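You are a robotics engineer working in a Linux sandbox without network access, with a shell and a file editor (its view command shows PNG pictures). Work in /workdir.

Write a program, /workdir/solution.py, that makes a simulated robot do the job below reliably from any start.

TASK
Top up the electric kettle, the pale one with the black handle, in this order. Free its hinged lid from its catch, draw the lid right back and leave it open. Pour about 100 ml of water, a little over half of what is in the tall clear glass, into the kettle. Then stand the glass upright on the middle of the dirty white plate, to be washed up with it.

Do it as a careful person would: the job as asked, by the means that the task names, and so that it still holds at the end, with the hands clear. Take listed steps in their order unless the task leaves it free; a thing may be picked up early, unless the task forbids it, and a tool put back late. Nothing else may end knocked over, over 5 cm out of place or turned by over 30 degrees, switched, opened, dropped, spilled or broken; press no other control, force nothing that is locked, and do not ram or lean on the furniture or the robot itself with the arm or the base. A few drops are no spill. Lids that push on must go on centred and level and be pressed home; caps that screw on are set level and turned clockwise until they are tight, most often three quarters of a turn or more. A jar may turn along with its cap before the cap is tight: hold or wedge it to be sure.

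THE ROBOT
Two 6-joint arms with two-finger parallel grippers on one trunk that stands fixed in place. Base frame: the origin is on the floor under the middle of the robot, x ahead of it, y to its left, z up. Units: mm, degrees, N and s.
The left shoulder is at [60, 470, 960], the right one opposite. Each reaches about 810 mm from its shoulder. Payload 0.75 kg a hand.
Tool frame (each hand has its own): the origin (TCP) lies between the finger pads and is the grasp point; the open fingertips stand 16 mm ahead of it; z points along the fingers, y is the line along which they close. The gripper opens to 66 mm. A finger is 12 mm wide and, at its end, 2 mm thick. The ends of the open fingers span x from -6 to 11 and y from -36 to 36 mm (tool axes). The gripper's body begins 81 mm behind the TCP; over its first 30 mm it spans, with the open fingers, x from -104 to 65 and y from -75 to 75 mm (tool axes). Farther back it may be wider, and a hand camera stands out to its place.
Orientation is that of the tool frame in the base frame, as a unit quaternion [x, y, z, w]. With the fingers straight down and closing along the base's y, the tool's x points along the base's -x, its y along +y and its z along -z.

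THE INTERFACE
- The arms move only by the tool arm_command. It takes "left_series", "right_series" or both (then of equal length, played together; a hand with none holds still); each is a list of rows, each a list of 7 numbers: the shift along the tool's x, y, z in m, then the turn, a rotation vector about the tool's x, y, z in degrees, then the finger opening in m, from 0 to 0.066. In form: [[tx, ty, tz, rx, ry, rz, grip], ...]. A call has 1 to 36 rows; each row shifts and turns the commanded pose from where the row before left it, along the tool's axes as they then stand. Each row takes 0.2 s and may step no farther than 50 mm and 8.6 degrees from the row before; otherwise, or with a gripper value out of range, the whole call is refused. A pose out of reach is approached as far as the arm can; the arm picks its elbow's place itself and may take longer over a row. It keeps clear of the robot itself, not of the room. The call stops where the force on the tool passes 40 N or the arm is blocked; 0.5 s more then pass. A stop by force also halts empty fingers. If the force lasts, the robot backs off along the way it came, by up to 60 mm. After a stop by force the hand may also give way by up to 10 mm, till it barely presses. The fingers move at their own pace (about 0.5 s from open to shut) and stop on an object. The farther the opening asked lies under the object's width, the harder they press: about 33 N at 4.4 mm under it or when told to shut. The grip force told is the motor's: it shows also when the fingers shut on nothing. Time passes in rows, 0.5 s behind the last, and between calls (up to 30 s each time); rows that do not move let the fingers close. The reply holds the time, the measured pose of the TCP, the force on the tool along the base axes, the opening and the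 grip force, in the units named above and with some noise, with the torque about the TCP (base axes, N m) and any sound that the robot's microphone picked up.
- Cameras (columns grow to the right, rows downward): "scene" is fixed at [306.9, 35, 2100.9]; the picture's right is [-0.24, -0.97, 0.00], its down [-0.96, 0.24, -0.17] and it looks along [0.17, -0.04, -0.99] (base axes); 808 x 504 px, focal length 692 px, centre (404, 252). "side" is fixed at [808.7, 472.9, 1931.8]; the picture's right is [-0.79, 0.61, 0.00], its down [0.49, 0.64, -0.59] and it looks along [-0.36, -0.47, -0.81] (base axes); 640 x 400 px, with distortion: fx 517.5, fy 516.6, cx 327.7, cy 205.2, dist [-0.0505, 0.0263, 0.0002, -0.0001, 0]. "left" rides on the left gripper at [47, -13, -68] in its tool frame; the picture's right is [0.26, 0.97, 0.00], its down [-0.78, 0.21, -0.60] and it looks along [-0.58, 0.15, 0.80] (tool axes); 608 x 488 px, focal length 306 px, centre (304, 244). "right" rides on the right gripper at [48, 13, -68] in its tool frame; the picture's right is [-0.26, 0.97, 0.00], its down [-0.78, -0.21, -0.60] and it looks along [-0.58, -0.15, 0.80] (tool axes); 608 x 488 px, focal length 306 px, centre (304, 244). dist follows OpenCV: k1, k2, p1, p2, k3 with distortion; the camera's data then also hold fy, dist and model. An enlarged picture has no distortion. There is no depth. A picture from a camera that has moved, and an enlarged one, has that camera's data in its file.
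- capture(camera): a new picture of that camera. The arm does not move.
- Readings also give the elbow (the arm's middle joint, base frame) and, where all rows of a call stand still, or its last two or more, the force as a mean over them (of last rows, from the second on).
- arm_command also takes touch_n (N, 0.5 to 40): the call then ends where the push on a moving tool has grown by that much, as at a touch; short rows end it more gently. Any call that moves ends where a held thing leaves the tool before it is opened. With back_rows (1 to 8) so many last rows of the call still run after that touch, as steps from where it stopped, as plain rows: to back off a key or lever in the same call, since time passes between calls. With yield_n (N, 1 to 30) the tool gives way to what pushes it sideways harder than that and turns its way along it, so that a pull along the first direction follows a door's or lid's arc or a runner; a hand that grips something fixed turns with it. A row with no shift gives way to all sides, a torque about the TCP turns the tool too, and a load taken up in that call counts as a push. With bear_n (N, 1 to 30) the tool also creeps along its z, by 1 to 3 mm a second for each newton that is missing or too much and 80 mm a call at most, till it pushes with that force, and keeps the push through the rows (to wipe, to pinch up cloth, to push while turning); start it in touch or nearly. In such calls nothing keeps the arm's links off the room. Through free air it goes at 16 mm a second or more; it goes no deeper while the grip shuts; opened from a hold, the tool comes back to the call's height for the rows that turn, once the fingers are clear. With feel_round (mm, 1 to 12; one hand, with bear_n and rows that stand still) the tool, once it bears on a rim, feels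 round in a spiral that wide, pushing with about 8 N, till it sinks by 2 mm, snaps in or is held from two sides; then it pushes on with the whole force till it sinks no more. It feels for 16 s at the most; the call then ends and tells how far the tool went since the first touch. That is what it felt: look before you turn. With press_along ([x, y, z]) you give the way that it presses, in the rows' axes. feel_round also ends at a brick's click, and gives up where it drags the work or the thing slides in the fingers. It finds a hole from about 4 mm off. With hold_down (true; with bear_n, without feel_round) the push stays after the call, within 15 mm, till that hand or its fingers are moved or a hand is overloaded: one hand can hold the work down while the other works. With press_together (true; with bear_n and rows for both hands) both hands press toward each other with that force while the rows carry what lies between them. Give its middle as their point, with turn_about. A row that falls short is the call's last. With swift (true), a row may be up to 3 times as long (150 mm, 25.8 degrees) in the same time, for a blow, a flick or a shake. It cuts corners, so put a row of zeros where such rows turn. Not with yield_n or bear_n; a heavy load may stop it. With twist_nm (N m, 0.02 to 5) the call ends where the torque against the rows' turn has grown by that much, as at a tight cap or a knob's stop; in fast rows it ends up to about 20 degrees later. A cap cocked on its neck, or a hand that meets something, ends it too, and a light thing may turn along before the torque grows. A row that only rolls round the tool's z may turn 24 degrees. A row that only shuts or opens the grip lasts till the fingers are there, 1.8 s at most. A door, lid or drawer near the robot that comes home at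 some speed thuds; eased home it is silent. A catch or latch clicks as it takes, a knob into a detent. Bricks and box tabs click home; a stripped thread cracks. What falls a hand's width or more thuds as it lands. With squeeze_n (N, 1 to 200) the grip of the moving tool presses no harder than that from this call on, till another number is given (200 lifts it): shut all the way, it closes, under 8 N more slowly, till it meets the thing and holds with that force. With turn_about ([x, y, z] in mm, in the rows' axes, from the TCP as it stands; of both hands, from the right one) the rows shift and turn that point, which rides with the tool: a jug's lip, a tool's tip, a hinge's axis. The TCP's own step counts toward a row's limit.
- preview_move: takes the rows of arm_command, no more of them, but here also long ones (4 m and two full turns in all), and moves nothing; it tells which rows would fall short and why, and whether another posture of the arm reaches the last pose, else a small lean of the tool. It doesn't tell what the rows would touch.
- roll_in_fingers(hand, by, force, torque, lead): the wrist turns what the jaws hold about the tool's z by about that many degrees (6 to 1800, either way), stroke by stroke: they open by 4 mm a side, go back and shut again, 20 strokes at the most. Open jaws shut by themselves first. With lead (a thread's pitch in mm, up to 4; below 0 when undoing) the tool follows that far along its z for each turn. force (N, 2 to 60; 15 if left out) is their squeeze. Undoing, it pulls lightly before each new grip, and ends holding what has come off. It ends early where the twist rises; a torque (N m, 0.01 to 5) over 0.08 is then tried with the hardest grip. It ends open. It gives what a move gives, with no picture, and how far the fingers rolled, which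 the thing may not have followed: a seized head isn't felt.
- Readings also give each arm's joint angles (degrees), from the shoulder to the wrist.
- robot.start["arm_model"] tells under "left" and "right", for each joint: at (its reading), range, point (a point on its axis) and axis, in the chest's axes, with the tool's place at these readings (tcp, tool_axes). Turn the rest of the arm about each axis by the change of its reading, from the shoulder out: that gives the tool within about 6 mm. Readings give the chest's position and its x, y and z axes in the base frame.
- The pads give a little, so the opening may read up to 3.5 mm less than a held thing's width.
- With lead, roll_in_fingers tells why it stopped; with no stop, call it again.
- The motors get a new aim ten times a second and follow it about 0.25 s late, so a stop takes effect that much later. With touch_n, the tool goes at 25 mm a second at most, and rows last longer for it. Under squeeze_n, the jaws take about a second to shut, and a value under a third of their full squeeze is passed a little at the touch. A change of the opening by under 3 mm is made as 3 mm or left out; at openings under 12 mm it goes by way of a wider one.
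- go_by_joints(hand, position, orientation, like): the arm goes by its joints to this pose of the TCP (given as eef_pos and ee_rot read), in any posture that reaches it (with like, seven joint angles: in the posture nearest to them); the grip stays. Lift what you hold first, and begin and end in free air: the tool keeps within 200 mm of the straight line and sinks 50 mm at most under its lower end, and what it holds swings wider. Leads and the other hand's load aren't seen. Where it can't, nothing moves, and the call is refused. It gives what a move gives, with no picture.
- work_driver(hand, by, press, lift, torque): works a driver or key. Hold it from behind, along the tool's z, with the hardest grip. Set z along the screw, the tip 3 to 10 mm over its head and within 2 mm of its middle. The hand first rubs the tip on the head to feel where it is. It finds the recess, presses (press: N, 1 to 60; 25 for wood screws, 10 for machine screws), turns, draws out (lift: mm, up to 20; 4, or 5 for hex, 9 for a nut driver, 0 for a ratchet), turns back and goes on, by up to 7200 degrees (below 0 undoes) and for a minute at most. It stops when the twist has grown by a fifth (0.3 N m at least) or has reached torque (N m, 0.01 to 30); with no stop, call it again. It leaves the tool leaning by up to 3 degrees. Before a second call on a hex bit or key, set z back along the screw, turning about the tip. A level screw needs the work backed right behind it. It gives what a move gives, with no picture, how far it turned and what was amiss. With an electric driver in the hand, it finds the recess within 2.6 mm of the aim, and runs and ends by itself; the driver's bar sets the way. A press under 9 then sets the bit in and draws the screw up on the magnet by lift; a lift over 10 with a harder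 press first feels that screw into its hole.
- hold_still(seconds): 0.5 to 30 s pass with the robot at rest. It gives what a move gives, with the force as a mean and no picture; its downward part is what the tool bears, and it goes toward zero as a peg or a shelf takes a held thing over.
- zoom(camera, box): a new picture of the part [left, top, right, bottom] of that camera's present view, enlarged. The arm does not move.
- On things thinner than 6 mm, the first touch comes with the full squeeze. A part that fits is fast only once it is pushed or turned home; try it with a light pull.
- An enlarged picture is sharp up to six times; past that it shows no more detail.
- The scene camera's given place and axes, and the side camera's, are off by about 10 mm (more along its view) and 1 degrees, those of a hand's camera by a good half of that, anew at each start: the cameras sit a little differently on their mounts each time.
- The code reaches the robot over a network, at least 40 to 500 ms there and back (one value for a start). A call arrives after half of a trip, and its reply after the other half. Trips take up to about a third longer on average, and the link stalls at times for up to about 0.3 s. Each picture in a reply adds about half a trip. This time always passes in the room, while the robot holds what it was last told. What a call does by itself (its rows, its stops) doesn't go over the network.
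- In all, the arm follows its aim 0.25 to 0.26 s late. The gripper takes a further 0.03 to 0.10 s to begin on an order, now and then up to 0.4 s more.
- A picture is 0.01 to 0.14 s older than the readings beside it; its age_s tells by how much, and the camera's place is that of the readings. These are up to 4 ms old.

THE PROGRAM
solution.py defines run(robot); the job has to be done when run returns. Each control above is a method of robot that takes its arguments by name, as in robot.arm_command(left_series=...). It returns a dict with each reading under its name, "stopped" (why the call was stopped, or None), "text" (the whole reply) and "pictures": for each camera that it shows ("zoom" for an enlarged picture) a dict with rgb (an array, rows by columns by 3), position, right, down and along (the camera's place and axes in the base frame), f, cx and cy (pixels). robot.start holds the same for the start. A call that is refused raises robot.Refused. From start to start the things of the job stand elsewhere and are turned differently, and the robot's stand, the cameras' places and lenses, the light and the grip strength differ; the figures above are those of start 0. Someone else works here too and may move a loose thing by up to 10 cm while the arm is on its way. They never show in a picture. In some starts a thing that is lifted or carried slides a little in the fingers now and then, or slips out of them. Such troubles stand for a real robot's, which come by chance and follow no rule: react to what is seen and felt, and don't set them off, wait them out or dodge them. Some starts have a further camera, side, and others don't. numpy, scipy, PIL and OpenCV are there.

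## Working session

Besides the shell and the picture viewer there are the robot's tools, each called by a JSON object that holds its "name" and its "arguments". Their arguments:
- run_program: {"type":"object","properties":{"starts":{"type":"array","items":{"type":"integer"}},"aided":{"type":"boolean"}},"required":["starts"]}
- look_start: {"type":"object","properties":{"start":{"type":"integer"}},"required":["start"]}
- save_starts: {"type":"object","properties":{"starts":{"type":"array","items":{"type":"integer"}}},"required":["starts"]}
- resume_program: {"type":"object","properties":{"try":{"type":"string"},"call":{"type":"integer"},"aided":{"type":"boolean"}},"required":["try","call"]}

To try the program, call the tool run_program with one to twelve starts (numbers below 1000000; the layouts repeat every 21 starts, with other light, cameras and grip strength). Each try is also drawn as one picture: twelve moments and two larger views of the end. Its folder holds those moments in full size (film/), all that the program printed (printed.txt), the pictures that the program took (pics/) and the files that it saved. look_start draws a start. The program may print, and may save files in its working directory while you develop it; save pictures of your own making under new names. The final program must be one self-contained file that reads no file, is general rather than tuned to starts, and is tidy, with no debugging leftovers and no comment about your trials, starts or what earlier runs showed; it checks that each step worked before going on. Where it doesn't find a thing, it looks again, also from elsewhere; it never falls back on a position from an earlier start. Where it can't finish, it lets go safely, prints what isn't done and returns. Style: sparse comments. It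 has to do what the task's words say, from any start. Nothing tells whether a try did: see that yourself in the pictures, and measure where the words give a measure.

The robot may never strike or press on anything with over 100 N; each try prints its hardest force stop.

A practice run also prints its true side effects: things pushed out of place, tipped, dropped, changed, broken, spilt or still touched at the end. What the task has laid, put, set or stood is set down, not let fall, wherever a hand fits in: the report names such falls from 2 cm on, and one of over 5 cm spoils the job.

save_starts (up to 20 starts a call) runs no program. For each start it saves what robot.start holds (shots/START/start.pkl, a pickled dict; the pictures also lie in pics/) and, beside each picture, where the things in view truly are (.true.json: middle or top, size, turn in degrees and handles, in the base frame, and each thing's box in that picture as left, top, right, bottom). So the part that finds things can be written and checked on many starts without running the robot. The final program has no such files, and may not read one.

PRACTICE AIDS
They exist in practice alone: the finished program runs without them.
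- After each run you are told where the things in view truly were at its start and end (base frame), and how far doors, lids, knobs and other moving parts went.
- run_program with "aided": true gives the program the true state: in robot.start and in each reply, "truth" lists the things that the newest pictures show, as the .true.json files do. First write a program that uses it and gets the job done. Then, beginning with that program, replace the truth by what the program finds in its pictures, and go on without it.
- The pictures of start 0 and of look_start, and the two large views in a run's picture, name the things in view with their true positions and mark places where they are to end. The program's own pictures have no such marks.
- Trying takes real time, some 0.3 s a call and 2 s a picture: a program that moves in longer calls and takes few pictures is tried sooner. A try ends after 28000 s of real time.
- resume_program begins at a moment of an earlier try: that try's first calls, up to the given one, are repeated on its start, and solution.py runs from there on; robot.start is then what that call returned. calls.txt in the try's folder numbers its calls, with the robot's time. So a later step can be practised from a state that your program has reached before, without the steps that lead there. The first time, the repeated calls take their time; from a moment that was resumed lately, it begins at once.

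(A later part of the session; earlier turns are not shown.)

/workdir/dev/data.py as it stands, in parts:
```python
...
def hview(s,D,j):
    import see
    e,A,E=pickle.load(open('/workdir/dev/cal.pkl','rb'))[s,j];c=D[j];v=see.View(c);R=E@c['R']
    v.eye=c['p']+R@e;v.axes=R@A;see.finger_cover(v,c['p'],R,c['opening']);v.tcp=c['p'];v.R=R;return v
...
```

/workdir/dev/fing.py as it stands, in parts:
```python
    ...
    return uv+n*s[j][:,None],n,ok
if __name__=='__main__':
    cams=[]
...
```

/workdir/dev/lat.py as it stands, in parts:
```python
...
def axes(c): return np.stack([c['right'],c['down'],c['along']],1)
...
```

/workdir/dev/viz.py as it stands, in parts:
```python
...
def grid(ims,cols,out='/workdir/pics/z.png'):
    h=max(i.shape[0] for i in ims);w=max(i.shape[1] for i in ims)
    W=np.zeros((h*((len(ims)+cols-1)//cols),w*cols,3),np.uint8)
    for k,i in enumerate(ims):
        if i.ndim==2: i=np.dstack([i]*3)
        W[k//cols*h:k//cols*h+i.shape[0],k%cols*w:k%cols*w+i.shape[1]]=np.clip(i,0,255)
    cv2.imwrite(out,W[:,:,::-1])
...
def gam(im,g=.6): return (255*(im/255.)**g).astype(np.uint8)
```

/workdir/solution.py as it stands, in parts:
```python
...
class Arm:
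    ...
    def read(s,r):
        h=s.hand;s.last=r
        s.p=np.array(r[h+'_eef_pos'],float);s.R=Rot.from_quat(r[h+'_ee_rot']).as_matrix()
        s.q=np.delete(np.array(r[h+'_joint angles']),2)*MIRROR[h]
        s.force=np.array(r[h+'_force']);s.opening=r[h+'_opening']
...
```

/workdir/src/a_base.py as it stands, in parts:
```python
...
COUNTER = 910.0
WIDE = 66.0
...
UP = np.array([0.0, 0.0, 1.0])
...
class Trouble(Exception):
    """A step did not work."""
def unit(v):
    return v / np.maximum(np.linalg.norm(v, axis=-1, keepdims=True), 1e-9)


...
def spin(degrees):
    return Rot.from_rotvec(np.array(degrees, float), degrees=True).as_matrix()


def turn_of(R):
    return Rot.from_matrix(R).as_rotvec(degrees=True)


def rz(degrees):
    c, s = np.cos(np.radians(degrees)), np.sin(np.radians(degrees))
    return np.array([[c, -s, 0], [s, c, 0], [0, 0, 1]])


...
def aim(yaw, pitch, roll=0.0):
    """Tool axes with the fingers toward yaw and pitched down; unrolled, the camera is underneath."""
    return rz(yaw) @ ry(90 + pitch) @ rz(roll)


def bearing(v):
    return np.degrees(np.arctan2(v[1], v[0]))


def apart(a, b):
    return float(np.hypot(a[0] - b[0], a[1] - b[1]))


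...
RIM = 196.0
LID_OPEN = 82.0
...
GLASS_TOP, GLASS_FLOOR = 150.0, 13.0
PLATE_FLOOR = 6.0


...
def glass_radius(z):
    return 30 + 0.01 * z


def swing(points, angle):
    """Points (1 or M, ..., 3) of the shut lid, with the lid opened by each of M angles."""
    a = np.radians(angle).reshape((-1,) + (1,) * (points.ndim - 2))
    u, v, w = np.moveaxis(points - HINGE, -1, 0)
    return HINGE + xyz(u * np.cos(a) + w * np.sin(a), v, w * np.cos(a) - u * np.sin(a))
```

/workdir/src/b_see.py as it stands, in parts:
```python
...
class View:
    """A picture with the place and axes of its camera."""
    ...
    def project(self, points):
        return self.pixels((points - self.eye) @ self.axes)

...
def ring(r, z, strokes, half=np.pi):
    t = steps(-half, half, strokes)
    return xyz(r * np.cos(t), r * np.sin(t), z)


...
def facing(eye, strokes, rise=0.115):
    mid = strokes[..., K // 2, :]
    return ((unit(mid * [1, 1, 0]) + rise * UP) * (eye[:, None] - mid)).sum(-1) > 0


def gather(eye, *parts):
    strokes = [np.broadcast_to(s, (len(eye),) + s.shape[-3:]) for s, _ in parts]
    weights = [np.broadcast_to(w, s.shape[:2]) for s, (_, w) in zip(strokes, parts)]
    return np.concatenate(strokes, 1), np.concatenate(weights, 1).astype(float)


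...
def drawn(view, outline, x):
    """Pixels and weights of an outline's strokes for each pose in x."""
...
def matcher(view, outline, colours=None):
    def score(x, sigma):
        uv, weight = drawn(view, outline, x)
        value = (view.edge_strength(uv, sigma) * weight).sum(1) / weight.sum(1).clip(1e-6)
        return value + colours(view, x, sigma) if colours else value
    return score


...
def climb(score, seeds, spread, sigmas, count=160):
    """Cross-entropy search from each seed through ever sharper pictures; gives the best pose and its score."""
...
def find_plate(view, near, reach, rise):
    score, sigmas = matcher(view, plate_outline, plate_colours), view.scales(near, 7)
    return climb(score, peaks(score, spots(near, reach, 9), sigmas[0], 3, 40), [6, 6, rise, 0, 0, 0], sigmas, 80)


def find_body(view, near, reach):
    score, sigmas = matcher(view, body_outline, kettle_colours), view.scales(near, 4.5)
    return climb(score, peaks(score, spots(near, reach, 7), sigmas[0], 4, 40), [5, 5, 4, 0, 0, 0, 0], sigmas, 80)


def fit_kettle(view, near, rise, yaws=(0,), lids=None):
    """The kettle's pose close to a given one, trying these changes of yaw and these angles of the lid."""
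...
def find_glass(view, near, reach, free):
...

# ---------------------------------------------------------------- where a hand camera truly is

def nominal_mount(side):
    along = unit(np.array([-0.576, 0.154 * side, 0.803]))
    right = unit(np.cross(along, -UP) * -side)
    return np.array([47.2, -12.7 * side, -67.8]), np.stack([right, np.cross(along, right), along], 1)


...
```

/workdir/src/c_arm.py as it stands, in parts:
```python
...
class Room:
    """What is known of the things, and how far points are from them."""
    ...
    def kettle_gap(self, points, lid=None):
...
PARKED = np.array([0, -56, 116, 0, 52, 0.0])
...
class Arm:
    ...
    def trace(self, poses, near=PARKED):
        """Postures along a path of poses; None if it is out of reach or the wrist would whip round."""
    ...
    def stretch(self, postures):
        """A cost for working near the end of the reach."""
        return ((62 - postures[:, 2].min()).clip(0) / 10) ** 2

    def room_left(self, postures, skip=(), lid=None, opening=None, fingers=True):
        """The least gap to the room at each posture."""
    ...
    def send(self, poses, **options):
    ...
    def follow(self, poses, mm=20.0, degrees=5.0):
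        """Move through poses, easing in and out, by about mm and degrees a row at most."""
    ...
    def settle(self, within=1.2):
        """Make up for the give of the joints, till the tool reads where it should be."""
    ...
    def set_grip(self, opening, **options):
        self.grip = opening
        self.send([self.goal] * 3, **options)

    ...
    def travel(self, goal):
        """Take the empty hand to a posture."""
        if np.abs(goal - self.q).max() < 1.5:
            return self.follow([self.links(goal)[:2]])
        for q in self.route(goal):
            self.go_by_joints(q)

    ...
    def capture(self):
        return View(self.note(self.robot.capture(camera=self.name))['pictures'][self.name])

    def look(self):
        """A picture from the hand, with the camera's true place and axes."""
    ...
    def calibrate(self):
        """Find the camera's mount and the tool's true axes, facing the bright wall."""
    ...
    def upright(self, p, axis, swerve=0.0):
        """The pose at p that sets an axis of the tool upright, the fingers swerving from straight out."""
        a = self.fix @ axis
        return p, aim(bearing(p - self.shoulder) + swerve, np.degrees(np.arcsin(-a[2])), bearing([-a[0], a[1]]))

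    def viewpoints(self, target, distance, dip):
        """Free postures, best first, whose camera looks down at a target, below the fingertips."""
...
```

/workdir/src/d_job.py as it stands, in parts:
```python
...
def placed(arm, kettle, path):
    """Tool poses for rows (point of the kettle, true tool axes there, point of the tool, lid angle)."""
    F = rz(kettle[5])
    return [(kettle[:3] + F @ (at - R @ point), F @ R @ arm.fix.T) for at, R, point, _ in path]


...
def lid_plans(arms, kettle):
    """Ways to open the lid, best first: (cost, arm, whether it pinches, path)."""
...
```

```bash
cd /workdir/src; sed -i 's/right = unit(np.cross(along, -UP) \* -side)/right = unit(np.cross(along, UP))/' b_see.py
cat >> b_see.py <<'E'
E
python3 - <<'E'
s=open('b_see.py').read()
s=s.replace('''# ---------------------------------------------------------------- where a hand camera truly is''','''def fit_held_glass(view, near):
    """The pose of the glass between the fingers, where it may have slid or turned."""
    score = matcher(view, glass_outline)
    grip = near[:3] + spin(near[3:]) @ UP * GRIP_HEIGHT

    def about_grip(x):
        return np.c_[x[:, :3] - spin(x[:, 3:])[:, :, 2] * GRIP_HEIGHT, x[:, 3:]]

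    seeds = [np.r_[grip + spin(near[3:]) @ UP * slide, near[3:]] for slide in (0, 0, -6, 6, -13)]
    x, _ = climb(lambda x, sigma: score(about_grip(x), sigma), seeds, [1.5, 1.5, 3, 2.5, 2.5, 0], (4, 2.5, 1.5, 1))
    return about_grip(x[None])[0]


def level_outline(eye, x):
    line = ring(28.3, 0, 20)
    return gather(eye, (line + x[:, 6, None, None, None] * UP, np.where(facing(eye, line, 0), 1, 0.3)))


def water_level(view, glass):
    """Height of the water's surface above the foot of an upright glass."""
    x = np.array([[*glass, level] for level in np.arange(22, 118, 0.2)])
    value = matcher(view, level_outline)(x, 1)
    return x[value.argmax(), 6]


# ---------------------------------------------------------------- where a hand camera truly is''')
open('b_see.py','w').write(s)
s=open('a_base.py').read()
s=s.replace('''PLATE_FLOOR = 6.0
''','''GRIP_HEIGHT, GRIP_PITCH = 68.0, 28.0
PLATE_FLOOR = 6.0
''')
s=s.replace('''def swing(''','''def water_ml(level=GLASS_TOP, tilt=0.0):
    """What the glass holds up to a level, or at most at a tilt."""
    z = np.linspace(GLASS_FLOOR, level, 200)
    r = glass_radius(z) - 2.5
    c = ((r[-1] - (GLASS_TOP - z) / np.tan(np.radians(max(tilt, 1e-3)))) / r).clip(-1, 1) if tilt else -1
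    return float(np.mean(r ** 2 * (np.arccos(c) - c * np.sqrt(1 - c * c))) * (level - GLASS_FLOOR) / 1000)


def tilt_keeping(ml):
    tilts = np.arange(90, 20, -0.5)
    return float(np.interp(ml, [water_ml(tilt=t) for t in tilts], tilts))


def swing(''')
open('a_base.py','w').write(s)
E
cat >> d_job.py <<'E'
# ---------------------------------------------------------------- ways with the glass

GRIP_AXIS = aim(0, GRIP_PITCH).T @ UP
GRIP_LOAD = (np.array([2.0, 0, -3]) - GRIP_HEIGHT * GRIP_AXIS, GRIP_AXIS)


def holding(arm, load, foot, swerve, back=0.0):
    """The tool pose that has the glass upright on a foot, or that far short of it."""
    p = foot
    for _ in range(3):
        R = arm.upright(p, load[1], swerve)[1] @ arm.fix
        p = foot - R @ load[0] - back * unit(np.cross(R[:, 1], UP)) * np.sign(np.cross(R[:, 1], UP) @ R[:, 2])
    return arm.upright(p, load[1], swerve)


def grasp_swerve(arm, foot, load=GRIP_LOAD):
    """The best swerve to stand the hand round a glass at a foot, with its cost; None where there is none."""
    ways = []
    for swerve in (0, 18, -18, 30, -30):
        poses = [holding(arm, load, foot + UP * up, swerve, back) for back, up in ((115, 20), (85, 8), (60, 0), (30, 0), (0, 0))]
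        qs = arm.trace(poses + [holding(arm, load, foot + UP * up, swerve) for up in (30, 60)])
        if qs is not None and np.abs(qs[:, 3]).max() < 140:
            gap = arm.room_left(qs, ('glass', 'load', 'counter', 'plate'), opening=WIDE).min()
            if gap > 12:
                ways.append((abs(swerve) / 10 + arm.stretch(qs) + max(0, 35 - gap) / 6, swerve))
    return min(ways, default=None)


class Pour:
    """A way of tipping the glass over the kettle's mouth, about a level axis."""

    def __init__(self, arm, heading, toward, extra):
        self.arm, self.heading, self.toward, self.extra = arm, heading, toward, extra

    def pose(self, kettle, load, tilt):
        foot, axis = load
        d = rz(self.toward)[:, 0]
        marks = [0, 15, 30, 50, 62, 75]
        lip = (kettle[:3] - 6 * rz(kettle[5])[:, 0] - d * np.interp(tilt, marks, [112, 96, 74, 40, 22, 14])
               + UP * (RIM + self.extra + np.interp(tilt, marks, [60, 60, 58, 54, 48, 36])))
        tip = spin(np.cross(UP, d) * tilt)
        R = tip @ aim(self.heading, np.degrees(np.arcsin(-axis[2])), bearing([-axis[0], axis[1]]))
        return lip - tip @ (GLASS_TOP * UP + 30 * d) - R @ foot, R @ self.arm.fix.T

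    def path(self, kettle, load, start, end):
        return [self.pose(kettle, load, t) for t in np.linspace(start, end, 2 + int(abs(end - start) / 6))]


def pour_plans(arm, kettle, load):
    """Ways for an arm to pour, best first: (cost, pour)."""
    plans, before = [], arm.load
    arm.load = load
    straight = bearing(kettle[:3] - arm.shoulder)
    for swerve, side, skew, extra in itertools.product(range(-60, 61, 12), (90, -90), (0, -15, 15, -30, 30), (0, 14, 28)):
        pour = Pour(arm, straight + swerve, straight + swerve + side + skew, extra)
        qs = arm.trace(pour.path(kettle, load, 0, 84))
        if qs is None or np.abs(qs[:, 4]).min() < 9:
            continue
        gap = arm.room_left(qs, ('glass',), opening=58).min()
        if gap > 7:
            whip = np.abs(np.diff(qs[:, 3])).max()
            plans.append((extra / 14 + abs(swerve) / 60 + abs(skew) / 60 + arm.stretch(qs) + max(0, 22 - gap) / 3
                          + max(0, whip - 12) / 4, pour))
    arm.load = before
    return sorted(plans, key=lambda plan: plan[0])


def carry_path(arm, goal):
    """Poses that take the held glass, upright, to a tool pose."""
    def state(p, R):
        return np.r_[p, (bearing(R[:, 2]) - bearing(p - arm.shoulder) + 180) % 360 - 180]

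    start, end = state(*arm.goal), state(*goal)
    ways = [[]]
    for height, back in itertools.product((0, 1090, 1150, 1230), (0, 60, 120, 180)):
        a, b = (np.r_[s[:3] - back * unit((s[:3] - arm.shoulder) * [1, 1, 0]), s[3]] for s in (start, end))
        a[2], b[2] = max(a[2], height), max(b[2], height)
        ways += [[a], [b], [a, b]]
    best = None
    for way in ways:
        marks = [start] + way + [end]
        states = np.concatenate([np.linspace(a, b, 2 + int(np.abs((b - a) * [1, 1, 1, 8]).max() / 14))
                                 for a, b in zip(marks, marks[1:])])
        poses = [arm.upright(s[:3], arm.load[1], s[3]) for s in states]
        qs = arm.trace(poses, arm.q)
        if qs is None or abs(qs[-1, 3]) > 125:
            continue
        gaps = arm.room_left(qs)
        need = np.min([gaps[i] - 2 + 0.15 * np.linalg.norm(states[:, :3] - states[i, :3], axis=1) for i in (0, -1)], 0)
        cost = len(states) + np.abs(np.diff(qs[:, 3])).sum() / 10
        if (gaps > np.minimum(need, 30)).all() and (best is None or cost < best[0]):
            best = cost, poses
    if best is None:
        raise Trouble(f'the {arm.name} arm has no free way with the glass')
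    return best[1]


E
cat > e_run.py <<'E'
# ---------------------------------------------------------------- the job

class Job:
    def __init__(self, robot):
        self.robot, self.room = robot, Room()
        self.left, self.right = self.arms = [Arm(robot, name, self.room) for name in ('left', 'right')]
        self.shifts = {}        # by thing: where a hand sees it, less where the scene camera does
        self.full_ml = None     # in the glass before any was poured

    # ---- looking

    def overhead(self, point=None, half=None):
        """The scene camera's picture, or an enlarged part of it round a point."""
        whole = View(self.robot.capture(camera='scene')['pictures']['scene'])
        if point is None:
            return whole
        size = np.array(whole.rgb.shape[1::-1])
        span = np.minimum(size / size[1] * half * whole.f / np.linalg.norm(point - whole.eye), size / 2)
        middle = whole.project(point).clip(span, size - span)
        return View(self.robot.zoom(camera='scene', box=[int(v) for v in (*(middle - span), *(middle + span))])['pictures']['zoom'])

    def shift(self, name, size):
        return np.pad(self.shifts.get(name, next(iter(self.shifts.values()), np.zeros(3))), (0, size - 3))

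    def kettle_from_above(self, lids):
        """The kettle's pose as the scene camera has it, or None."""
        near, value = find_body(self.overhead(), np.array([500, 0, COUNTER, 0, 0, 0, 0]), 520)
        if value < 0.72:
            return None
        view = self.overhead(near[:3] + 130 * UP, 170)
        pose = fit_kettle(view, near, 6, range(0, 360, 5), lids)
        pose[:3] += (pose[:3] + 170 * UP - view.eye) * (COUNTER - pose[2]) / (pose[2] + 170 - view.eye[2])
        return pose

    def plate_from_above(self):
        pose, value = find_plate(self.overhead(), np.array([500, 0, COUNTER, 0, 0, 0]), 560, 0)
        return pose if value > 0.8 else None

    def views_of(self, arm, target, distance, dip, count=3):
        """Pictures of a place from a few viewpoints in turn."""
        for q in itertools.islice(arm.viewpoints(target, distance, dip), 0, 4 * count, 4):
            try:
                arm.travel(q)
            except Trouble:
                continue
            yield arm.look()

    def see_kettle(self, arm, lids):
        """Find the kettle from above, then more exactly from a hand."""
        room = self.room
        above = self.kettle_from_above(lids)
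        if above is not None:
            room.kettle = above + self.shift('kettle', 7)
        near = room.kettle
        for view in self.views_of(arm, near[:3] + 150 * UP, 270, 32):
            body, _ = find_body(view, near, 130)
            pose = fit_kettle(view, body, 4, (-12, -6, 0, 6, 12), lids)
            if sharpness(view, kettle_outline, pose) > 0.13:
                room.kettle = pose
                if above is not None and apart(near, pose) < (25 if self.shifts else 70):
                    self.shifts['kettle'] = pose[:3] - above[:3]
                return
        raise Trouble('the kettle is not found')

    def see_plate(self):
        room = self.room
        above = self.plate_from_above()
        if above is not None:
            room.plate = above + self.shift('plate', 6)
        near = room.plate
        for view in self.views_of(self.right, near[:3], 380, 50):
            pose, _ = find_plate(view, near, 130, 4)
            if sharpness(view, plate_outline, pose) > 0.2:
                room.plate = pose
                if above is not None and apart(near, pose) < (30 if self.shifts else 70):
                    self.shifts['plate'] = pose[:3] - above[:3]
                return
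        raise Trouble('the plate is not found')

    def could_stand(self, feet):
        return self.room.kettle_gap((feet + 20 * UP)[None])[0] > 12

    def see_glass(self, arm, on_plate=False):
        room = self.room
        last, room.glass = room.glass, None
        between = room.plate + np.pad(unit(room.kettle[:3] - room.plate[:3]) * (apart(room.kettle, room.plate) / 2 + 28), (0, 3))
        first = between if last is None else last
        for dx, dy in ((0, 0), (110, 0), (-110, 0), (0, -150), (0, 150)):
            near = first + [dx, dy, 0, 0, 0, 0]
            for view in self.views_of(arm, near[:3] + 70 * UP, 300 if last is None else 250, 33, 2):
                pose = find_glass(view, near, 150, self.could_stand)
                if sharpness(view, glass_outline, pose) > 0.17:
                    room.glass = pose
                    return
        raise Trouble('the glass is not found')

    def park(self, arm):
        arm.travel(PARKED)

    def survey(self):
        for arm in self.arms:
            arm.calibrate()
        self.room.kettle, self.room.plate = self.kettle_from_above([0, LID_OPEN]), self.plate_from_above()
        self.see_plate()
        self.see_glass(self.right)
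        self.park(self.right)

    # ---- the lid

    def open_lid(self):
        room, arm = self.room, self.left
        for attempt in range(5):
            self.see_kettle(arm, [0, 20, 40, 60, LID_OPEN])
            if room.kettle[6] > LID_OPEN - 8:
                return
            plans = lid_plans(self.arms, room.kettle)
            _, mover, pinch, parts = plans[0]
            if mover is not arm:
                self.park(arm)
                arm = mover
            self.swing_lid(arm, pinch, *parts)
        raise Trouble('the lid does not stay open')

    def swing_lid(self, arm, pinch, way_in, arc, way_out):
        room = self.room
        arm.travel(arm.trace(placed(arm, room.kettle, way_in + arc))[0])
        for station in way_in[:2]:
            arm.follow(placed(arm, room.kettle, [station]))
            arm.settle(2)
            view = arm.look()
            pose = fit_kettle(view, room.kettle, 3)
            if sharpness(view, kettle_outline, pose) < 0.08 or apart(pose, room.kettle) > 20:
                return
            room.kettle = pose
        arm.follow(placed(arm, room.kettle, way_in[1:2]))
        arm.settle()
        arm.follow(placed(arm, room.kettle, way_in[2:] + arc[:1]), 8)
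        arm.settle()
        if pinch:
            arm.set_grip(0, squeeze_n=18)
            arm.send([arm.goal] * 4)
            if not 17 < arm.opening < 30:
                arm.set_grip(WIDE, squeeze_n=200)
                return arm.follow(placed(arm, room.kettle, way_in[::-1]))
        arm.follow(placed(arm, room.kettle, arc[1:]), 5, 3.5)
        arm.settle(2)
        room.kettle[6] = LID_OPEN
        if pinch:
            arm.set_grip(50, squeeze_n=200)
        arm.follow(placed(arm, room.kettle, way_out), 12)
        arm.set_grip(WIDE)

    # ---- the glass

    def see_load(self, arm):
        """Look how the glass sits in the fingers; gives the picture and the glass's pose."""
        if arm.opening < 48:
            arm.load, self.room.held = None, False
            raise Trouble('the glass has left the fingers')
        view = arm.look()
        R = arm.R @ arm.fix
        axis = R @ arm.load[1]
        lean = unit(np.cross(UP, axis)) * np.degrees(np.arccos(axis[2].clip(-1, 1)))
        pose = fit_held_glass(view, np.r_[arm.p + R @ arm.load[0], lean])
        if sharpness(view, glass_outline, pose) > 0.05:
            arm.load = R.T @ (pose[:3] - arm.p), R.T @ spin(pose[3:]) @ UP
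        return view, pose

    def pick_up(self, arm):
        room = self.room
        for attempt in range(4):
            self.see_glass(arm)
            way = grasp_swerve(arm, room.glass[:3])
            if way is None:
                raise Trouble(f'the {arm.name} hand cannot get at the glass')
            if self.grasp(arm, way[1]):
                return
        raise Trouble('the glass could not be taken')

    def grasp(self, arm, swerve):
        room = self.room

        def station(back, up=0):
            return holding(arm, GRIP_LOAD, room.glass[:3] + UP * up, swerve, back)

        arm.travel(arm.trace([station(115, 20)])[0])
        for back, up, reach in ((115, 20, 21), (66, 4, 6), (40, 0, 3)):
            arm.follow([station(back, up)])
            arm.settle(2)
            view = arm.look()
            pose = find_glass(view, room.glass, reach, self.could_stand)
            if sharpness(view, glass_outline, pose) < 0.09:
                arm.follow([station(115, 20)])
                return False
            room.glass = pose
        arm.follow([station(40)])
        arm.settle(1)
        arm.follow([station(0)], 8)
        arm.settle()
        arm.set_grip(0)
        if arm.opening < 50:
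            arm.set_grip(WIDE)
            arm.follow([station(115, 20)], 12)
            return False
        arm.load, room.held = GRIP_LOAD, True
        self.see_load(arm)
        arm.follow([station(0, 50)], 10)
        self.see_load(arm)
        return True

    def carry(self, arm, goal):
        arm.follow(carry_path(arm, goal), 22, 4)
        arm.settle(2)

    def set_down(self, arm, foot):
        room = self.room
        way = grasp_swerve(arm, foot, arm.load)
        if way is None:
            raise Trouble(f'the {arm.name} hand cannot stand the glass there')

        def station(up, back=0):
            return holding(arm, load, foot + UP * up, way[1], back)

        load = arm.load
        self.carry(arm, station(50))
        self.see_load(arm)
        load = arm.load
        arm.follow([station(14)], 10)
        arm.settle()
        for up in np.arange(10, -14, -2.0):
            arm.send([station(up)] * 2)
            print('down', up, (arm.p - arm.goal[0]).round(1))
            if arm.p[2] - arm.goal[0][2] > 3.5:
                break
        foot = foot + UP * (up + arm.p[2] - arm.goal[0][2])
        arm.follow([station(-1.5)])
        arm.set_grip(WIDE)
        arm.load, room.held, room.glass = None, False, np.r_[foot, 0, 0, 0]
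        arm.follow([station(0, 45)], 8)
        arm.follow([station(20, 115)])

    def water_in_glass(self, arm):
        view, pose = self.see_load(arm)
        return water_ml(water_level(view, pose))

    def pour(self, arm):
        room = self.room
        plans = pour_plans(arm, room.kettle, arm.load)
        if not plans:
            raise Trouble(f'the {arm.name} hand cannot pour')
        pour = plans[0][1]
        self.carry(arm, pour.pose(room.kettle, arm.load, 0))
        left = self.full_ml = self.water_in_glass(arm)
        for tilt in (tilt_keeping(left - 50), tilt_keeping(left - 100)):
            brim = tilt_keeping(left) - 6
            arm.follow(pour.path(room.kettle, arm.load, 0, brim), 15, 4)
            arm.settle(2)
            arm.look()
            arm.follow(pour.path(room.kettle, arm.load, brim, tilt), 5, 0.7)
            arm.look()
            arm.send([arm.goal] * 10)
            arm.look()
            true = np.degrees(np.arccos((arm.R @ arm.fix @ arm.load[1])[2]))
            arm.follow(pour.path(room.kettle, arm.load, tilt, 0), 15, 4)
            arm.settle(2)
            left = self.water_in_glass(arm)
            print('tilt', tilt, true, 'model', water_ml(tilt=true), 'left', left, 'of', self.full_ml)

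    def pourer(self):
        """The arm that is to pour."""
        costs = [(plans[0][0] + penalty, arm.name, arm) for arm, penalty in ((self.right, 0), (self.left, 3))
                 for plans in [pour_plans(arm, self.room.kettle, GRIP_LOAD)] if plans]
        if not costs:
            raise Trouble('no hand can pour into the kettle')
        return min(costs)[2]

    def handover_spot(self):
        """A free place on the counter where both hands can get at the glass."""
        room = self.room
        front = min(room.glass[0], room.kettle[0] - 30)
        feet = [np.array([x, y, room.glass[2]]) for x in front + np.arange(0, 100, 25) for y in np.arange(-200, 200, 20)]
        ways = []
        for foot in [room.glass[:3]] + feet:
            gap = room.gap((foot + 20 * UP)[None, None], ('glass', 'counter'))[0, 0] - 32
            both = [grasp_swerve(arm, foot) for arm in self.arms] if gap > 20 else [None]
            if None not in both:
                ways.append((both[0][0] + both[1][0] + max(0, 70 - gap) / 15 + apart(foot, room.glass) / 150, foot))
        if not ways:
            raise Trouble('there is no place to hand the glass over')
        return min(ways, key=lambda way: way[0])[1]

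    def work(self):
        room = self.room
        self.survey()
        self.open_lid()
        arm = self.pourer()
        print('pourer', arm.name)
        if arm is self.left:
            spot = self.handover_spot()
            print('spot', spot, room.glass)
            if grasp_swerve(arm, room.glass[:3]) is None:
                self.park(self.left)
                self.pick_up(self.right)
                self.set_down(self.right, spot)
        self.park(self.right if arm is self.left else self.left)
        self.pick_up(arm)
        self.pour(arm)
        if arm is self.left:
            self.set_down(arm, spot)
            self.park(arm)
            self.pick_up(self.right)
        self.set_down(self.right, room.plate[:3] + PLATE_FLOOR * UP)
        self.park(self.right)


def run(robot):
    job = Job(robot)
    try:
        job.work()
    except Trouble as trouble:
        print('Not done:', trouble)
E
cat > dbg.py <<'E'


# ======== development only
import pickle as _pk, traceback as _tb, time as _tm
np.set_printoptions(suppress=True, linewidth=170, precision=1)
_N = [0]; _LOG = []; _T = {}
def _keep(view, name, pose):
    _N[0] += 1
    _LOG.append(dict(n=_N[0], name=name, pose=np.array(pose), png=cv2.imencode('.png', view.rgb)[1], f=view.f, centre=view.centre, eye=view.eye, axes=view.axes, clear=np.packbits(view.clear > 0)))
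    return _N[0]
def _log(*a):
    open('log.txt', 'a').write(' '.join(str(x) for x in a) + '\n')
_sharp = sharpness
def sharpness(view, outline, pose):
    v = _sharp(view, outline, pose); name = outline.__name__
    t = _T.get({'kettle_outline': 'kettle lid', 'glass_outline': 'tall glass', 'plate_outline': 'dinner plate'}.get(name))
    extra = ''
    if t:
        c = pose[:3] + (spin(pose[3:6]) @ UP * 75 if name == 'glass_outline' else 0)
        ref = np.array(t['centre'], float)
        if name == 'kettle_outline':
            k = _T.get('electric kettle')
            if k:
                ref = np.r_[np.array(k['centre'][:2]) - 28.5 * rz(k['yaw'])[:2, 0], COUNTER]
                extra = f" dyaw {(pose[5] - k['yaw'] + 180) % 360 - 180:.1f} lid {t['now']}"
        if name == 'plate_outline': ref[2] = COUNTER
        extra = f'err {c - ref}' + extra + (f" tilt {t.get('tilt')}" if name == 'glass_outline' else '')
    _log(f'  #{_keep(view, name, pose)} {name} {pose} sharp {v:.2f} true={getattr(view, "true", None)} {extra}')
    return v
_level = water_level
def water_level(view, glass, *a):
    v = _level(view, glass, *a); _log(f'  #{_keep(view, "level_outline", np.r_[glass, v])} level {v:.1f} ml {water_ml(v):.1f}'); return v
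def _wrap(cls, name, show=None):
    f = getattr(cls, name)
    def g(self, *a, **k):
        _log(name, *[x.name if isinstance(x, Arm) else x for x in a if not isinstance(x, (list, tuple))])
        try: r = f(self, *a, **k)
        except Trouble as e: _log('  TROUBLE in', name, e); raise
        if show: _log('  ->', name, show(self, r))
        return r
    setattr(cls, name, g)
for _n in ('see_kettle', 'see_plate', 'see_glass', 'swing_lid', 'pick_up', 'grasp', 'set_down', 'pour', 'park'): _wrap(Job, _n)
for _n in ('kettle_from_above', 'plate_from_above'): _wrap(Job, _n, lambda s, r: r)
_wrap(Job, 'see_load', lambda s, r: [(a.load[0] + GRIP_HEIGHT * a.load[1], (a.load[1] * 57.3), a.opening) for a in s.arms if a.load])
_wrap(Arm, 'calibrate', lambda s, r: (s.name, s.mount[0], turn_of(s.fix)))
_wrap(Arm, 'go_by_joints', lambda s, r: (s.name, s.q, s.p - s.goal[0]))
_wrap(Arm, 'settle', lambda s, r: (s.name, s.q, s.p - s.goal[0], turn_of(s.R.T @ s.goal[1]), 'sag', s.sag))
_wrap(Arm, 'set_grip', lambda s, r: s.opening)
_note = Arm.note
def _n2(self, reply):
    for t in reply.get('truth') or []: _T[t['name']] = t
    if 'sound' in reply['text'] or 'heard' in reply['text']: _log('  SOUND', [l for l in reply['text'].split('\n') if 'sound' in l or 'heard' in l])
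    return _note(self, reply)
Arm.note = _n2
_look = Arm.look
def _l2(self):
    v = _look(self); _log(f'  #{_keep(v, "look", np.zeros(6))} look {self.name} fix {turn_of(self.fix)} {v.true}'); return v
Arm.look = _l2
_run = run
def run(robot):
    try: _run(robot)
    except Exception: print(_tb.format_exc()); _log(_tb.format_exc())
    finally: _pk.dump(_LOG, open('views.pkl', 'wb'))
E
cat > /workdir/dev/build.sh <<'E'
cd /workdir/src; cat a_base.py b_see.py c_arm.py d_job.py e_run.py > /workdir/dev/sol.py
if [ "$1" = final ]; then cp /workdir/dev/sol.py /workdir/solution.py; else cat /workdir/dev/sol.py dbg.py $1 > /workdir/solution.py; fi
python3 -m py_compile /workdir/solution.py
E
cat > /workdir/dev/show.py <<'E'
import sys,pickle,numpy as np,cv2
sys.path.insert(0,'/workdir/dev')
import sol
from viz import grid,gam
def views(run): return {d['n']:d for d in pickle.load(open(f'/workdir/runs/{run}/views.pkl','rb'))}
def view(d):
    rgb=cv2.imdecode(d['png'],1);A=d['axes']
    v=sol.View(dict(rgb=rgb,f=d['f'],cx=d['centre'][0],cy=d['centre'][1],position=d['eye'],right=A[:,0],down=A[:,1],along=A[:,2]))
    v.clear=np.unpackbits(d['clear'])[:v.clear.size].reshape(v.clear.shape).astype(np.float32);return v
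def overlay(v,name,pose,s=1,label=''):
    im=cv2.resize(gam(v.rgb,.75),None,fx=s,fy=s,interpolation=cv2.INTER_CUBIC)
    if name!='look':
        uv,w=sol.drawn(v,getattr(sol,name),np.array(pose)[None])
        for st,ww in zip(uv[0],w[0]):
            if ww>0:
                for u in st[::3]:
                    if np.abs(u).max()<1e4: cv2.circle(im,(int(u[0]*s),int(u[1]*s)),1,(0,255,0),-1)
    if v.axes[2,1]>0: im=im[::-1,::-1].copy()
    cv2.putText(im,label,(4,16),0,.55,(255,255,0),2);return im
if __name__=='__main__':
    ims=[];s=1;cols=3
    for a in sys.argv[1:]:
        if a.startswith('s='): s=float(a[2:])
        elif a.startswith('c='): cols=int(a[2:])
        elif 'start' in a: V=views(a);run=a
        else: d=V[int(a)];ims.append(overlay(view(d),d['name'],d['pose'],s,f"{run[4:]} #{a}"))
    grid(ims,cols)
E
sh /workdir/dev/build.sh
```

```text
(no output)
```

{"name": "run_program", "arguments": {"starts": [7,3], "aided": true}}

```text
start 7: the program ran to its end; ended at 4 s after 5 calls; force stops 0; side effects: none; picture: runs/009_start7/film.png
truly, at the start (base frame, mm): kettle lid middle [367.0, 38.0, 1109.0], turned to -0.0 degrees (shut 0.0, open 82.0); tall glass middle [519.0, -167.0, 985.0], turned 144.0 degrees; electric kettle middle [390.0, 54.0, 1008.0], turned 37.0 degrees; plate top [430.0, -370.0, 916.0], turned -90.0 degrees; dinner plate middle [430.0, -370.0, 922.0], turned -90.0 degrees; dial middle [570.0, 570.0, 958.0], turned to 0.0 degrees (shut 0.0, open 355.0); dish brush middle [560.0, -555.0, 930.0], turned -82.0 degrees; kitchen timer middle [570.0, 570.0, 927.0], turned -65.0 degrees; fork middle [625.0, -555.0, 921.0], turned -87.0 degrees; cutlery drawer middle [489.0, -468.0, 774.0], slid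 to 0.0 (shut 0.0, open 420.0)
truly, at the end (base frame, mm): kettle lid middle [367.0, 38.0, 1109.0], turned to -0.0 degrees (shut 0.0, open 82.0); tall glass middle [519.0, -167.0, 985.0], turned 144.0 degrees; electric kettle middle [390.0, 54.0, 1008.0], turned 37.0 degrees; plate top [430.0, -370.0, 916.0], turned -90.0 degrees; dinner plate middle [430.0, -370.0, 922.0], turned -90.0 degrees; dish brush middle [560.0, -555.0, 930.0], turned -82.0 degrees; dial middle [570.0, 570.0, 958.0], turned to 0.0 degrees (shut 0.0, open 355.0); fork middle [625.0, -555.0, 921.0], turned -87.0 degrees; cutlery drawer middle [489.0, -468.0, 774.0], slid to 0.0 (shut 0.0, open 420.0); kitchen timer middle [570.0, 570.0, 927.0], turned -65.0 degrees
truly, parts that move: kettle lid turns from 0 (shut) to 82 (open) degrees: -0 at the start, -0 to -0 on the way, -0 at the end; dial turns from 0 (shut) to 355 (open) degrees: 0 at the start, 0 to 0 on the way, 0 at the end; cutlery drawer slides from 0 (shut) to 420 (open) mm: 0 at the start, 0 to 0 on the way, 0 at the end
Traceback (most recent call last):
  File "solution.py", line 1316, in run
    try: _run(robot)
         ~~~~^^^^^^^
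  File "solution.py", line 1253, in run
    job.work()
    ~~~~~~~~^^
  File "solution.py", line 1228, in work
    self.survey()
    ~~~~~~~~~~~^^
  File "solution.py", line 1036, in survey
    arm.calibrate()
    ~~~~~~~~~~~~~^^
  File "solution.py", line 1292, in g
    try: r = f(self, *a, **k)
             ~^^^^^^^^^^^^^^^
  File "solution.py", line 757, in calibrate
    views.append((self.capture(), self.opening))
                  ~~~~~~~~~~~~^^
  File "solution.py", line 728, in capture
    return View(self.note(self.robot.capture(camera=self.name))['pictures'][self.name])
                ~~~~~~~~~^^^^^^^^^^^^^^^^^^^^^^^^^^^^^^^^^^^^^^
  File "solution.py", line 1308, in _n2
    return _note(self, reply)
  File "solution.py", line 564, in note
    self.p = np.array(reply[self.name + '_eef_pos'], float)
                      ~~~~~^^^^^^^^^^^^^^^^^^^^^^^^
KeyError: 'left_eef_pos'

start 3: the program ran to its end; ended at 4 s after 5 calls; force stops 0; side effects: none; picture: runs/009_start3/film.png
truly, at the start (base frame, mm): kettle lid middle [585.0, 238.0, 1109.0], turned to -0.0 degrees (shut 0.0, open 82.0); tall glass middle [559.0, 33.0, 985.0], turned 123.0 degrees; electric kettle middle [609.0, 223.0, 1008.0], turned -30.0 degrees; plate top [580.0, -220.0, 916.0], turned -90.0 degrees; dinner plate middle [580.0, -220.0, 922.0], turned -90.0 degrees
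truly, at the end (base frame, mm): kettle lid middle [585.0, 238.0, 1109.0], turned to -0.0 degrees (shut 0.0, open 82.0); tall glass middle [559.0, 33.0, 985.0], turned 123.0 degrees; electric kettle middle [609.0, 223.0, 1008.0], turned -30.0 degrees; plate top [580.0, -220.0, 916.0], turned -90.0 degrees; dinner plate middle [580.0, -220.0, 922.0], turned -90.0 degrees
truly, parts that move: kettle lid turns from 0 (shut) to 82 (open) degrees: -0 at the start, -0 to -0 on the way, -0 at the end
Traceback (most recent call last):
  File "solution.py", line 1316, in run
    try: _run(robot)
         ~~~~^^^^^^^
  File "solution.py", line 1253, in run
    job.work()
    ~~~~~~~~^^
  File "solution.py", line 1228, in work
    self.survey()
    ~~~~~~~~~~~^^
  File "solution.py", line 1036, in survey
    arm.calibrate()
    ~~~~~~~~~~~~~^^
  File "solution.py", line 1292, in g
    try: r = f(self, *a, **k)
             ~^^^^^^^^^^^^^^^
  File "solution.py", line 757, in calibrate
    views.append((self.capture(), self.opening))
                  ~~~~~~~~~~~~^^
  File "solution.py", line 728, in capture
    return View(self.note(self.robot.capture(camera=self.name))['pictures'][self.name])
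                ~~~~~~~~~^^^^^^^^^^^^^^^^^^^^^^^^^^^^^^^^^^^^^^
  File "solution.py", line 1308, in _n2
    return _note(self, reply)
  File "solution.py", line 564, in note
    self.p = np.array(reply[self.name + '_eef_pos'], float)
                      ~~~~~^^^^^^^^^^^^^^^^^^^^^^^^
KeyError: 'left_eef_pos'
```

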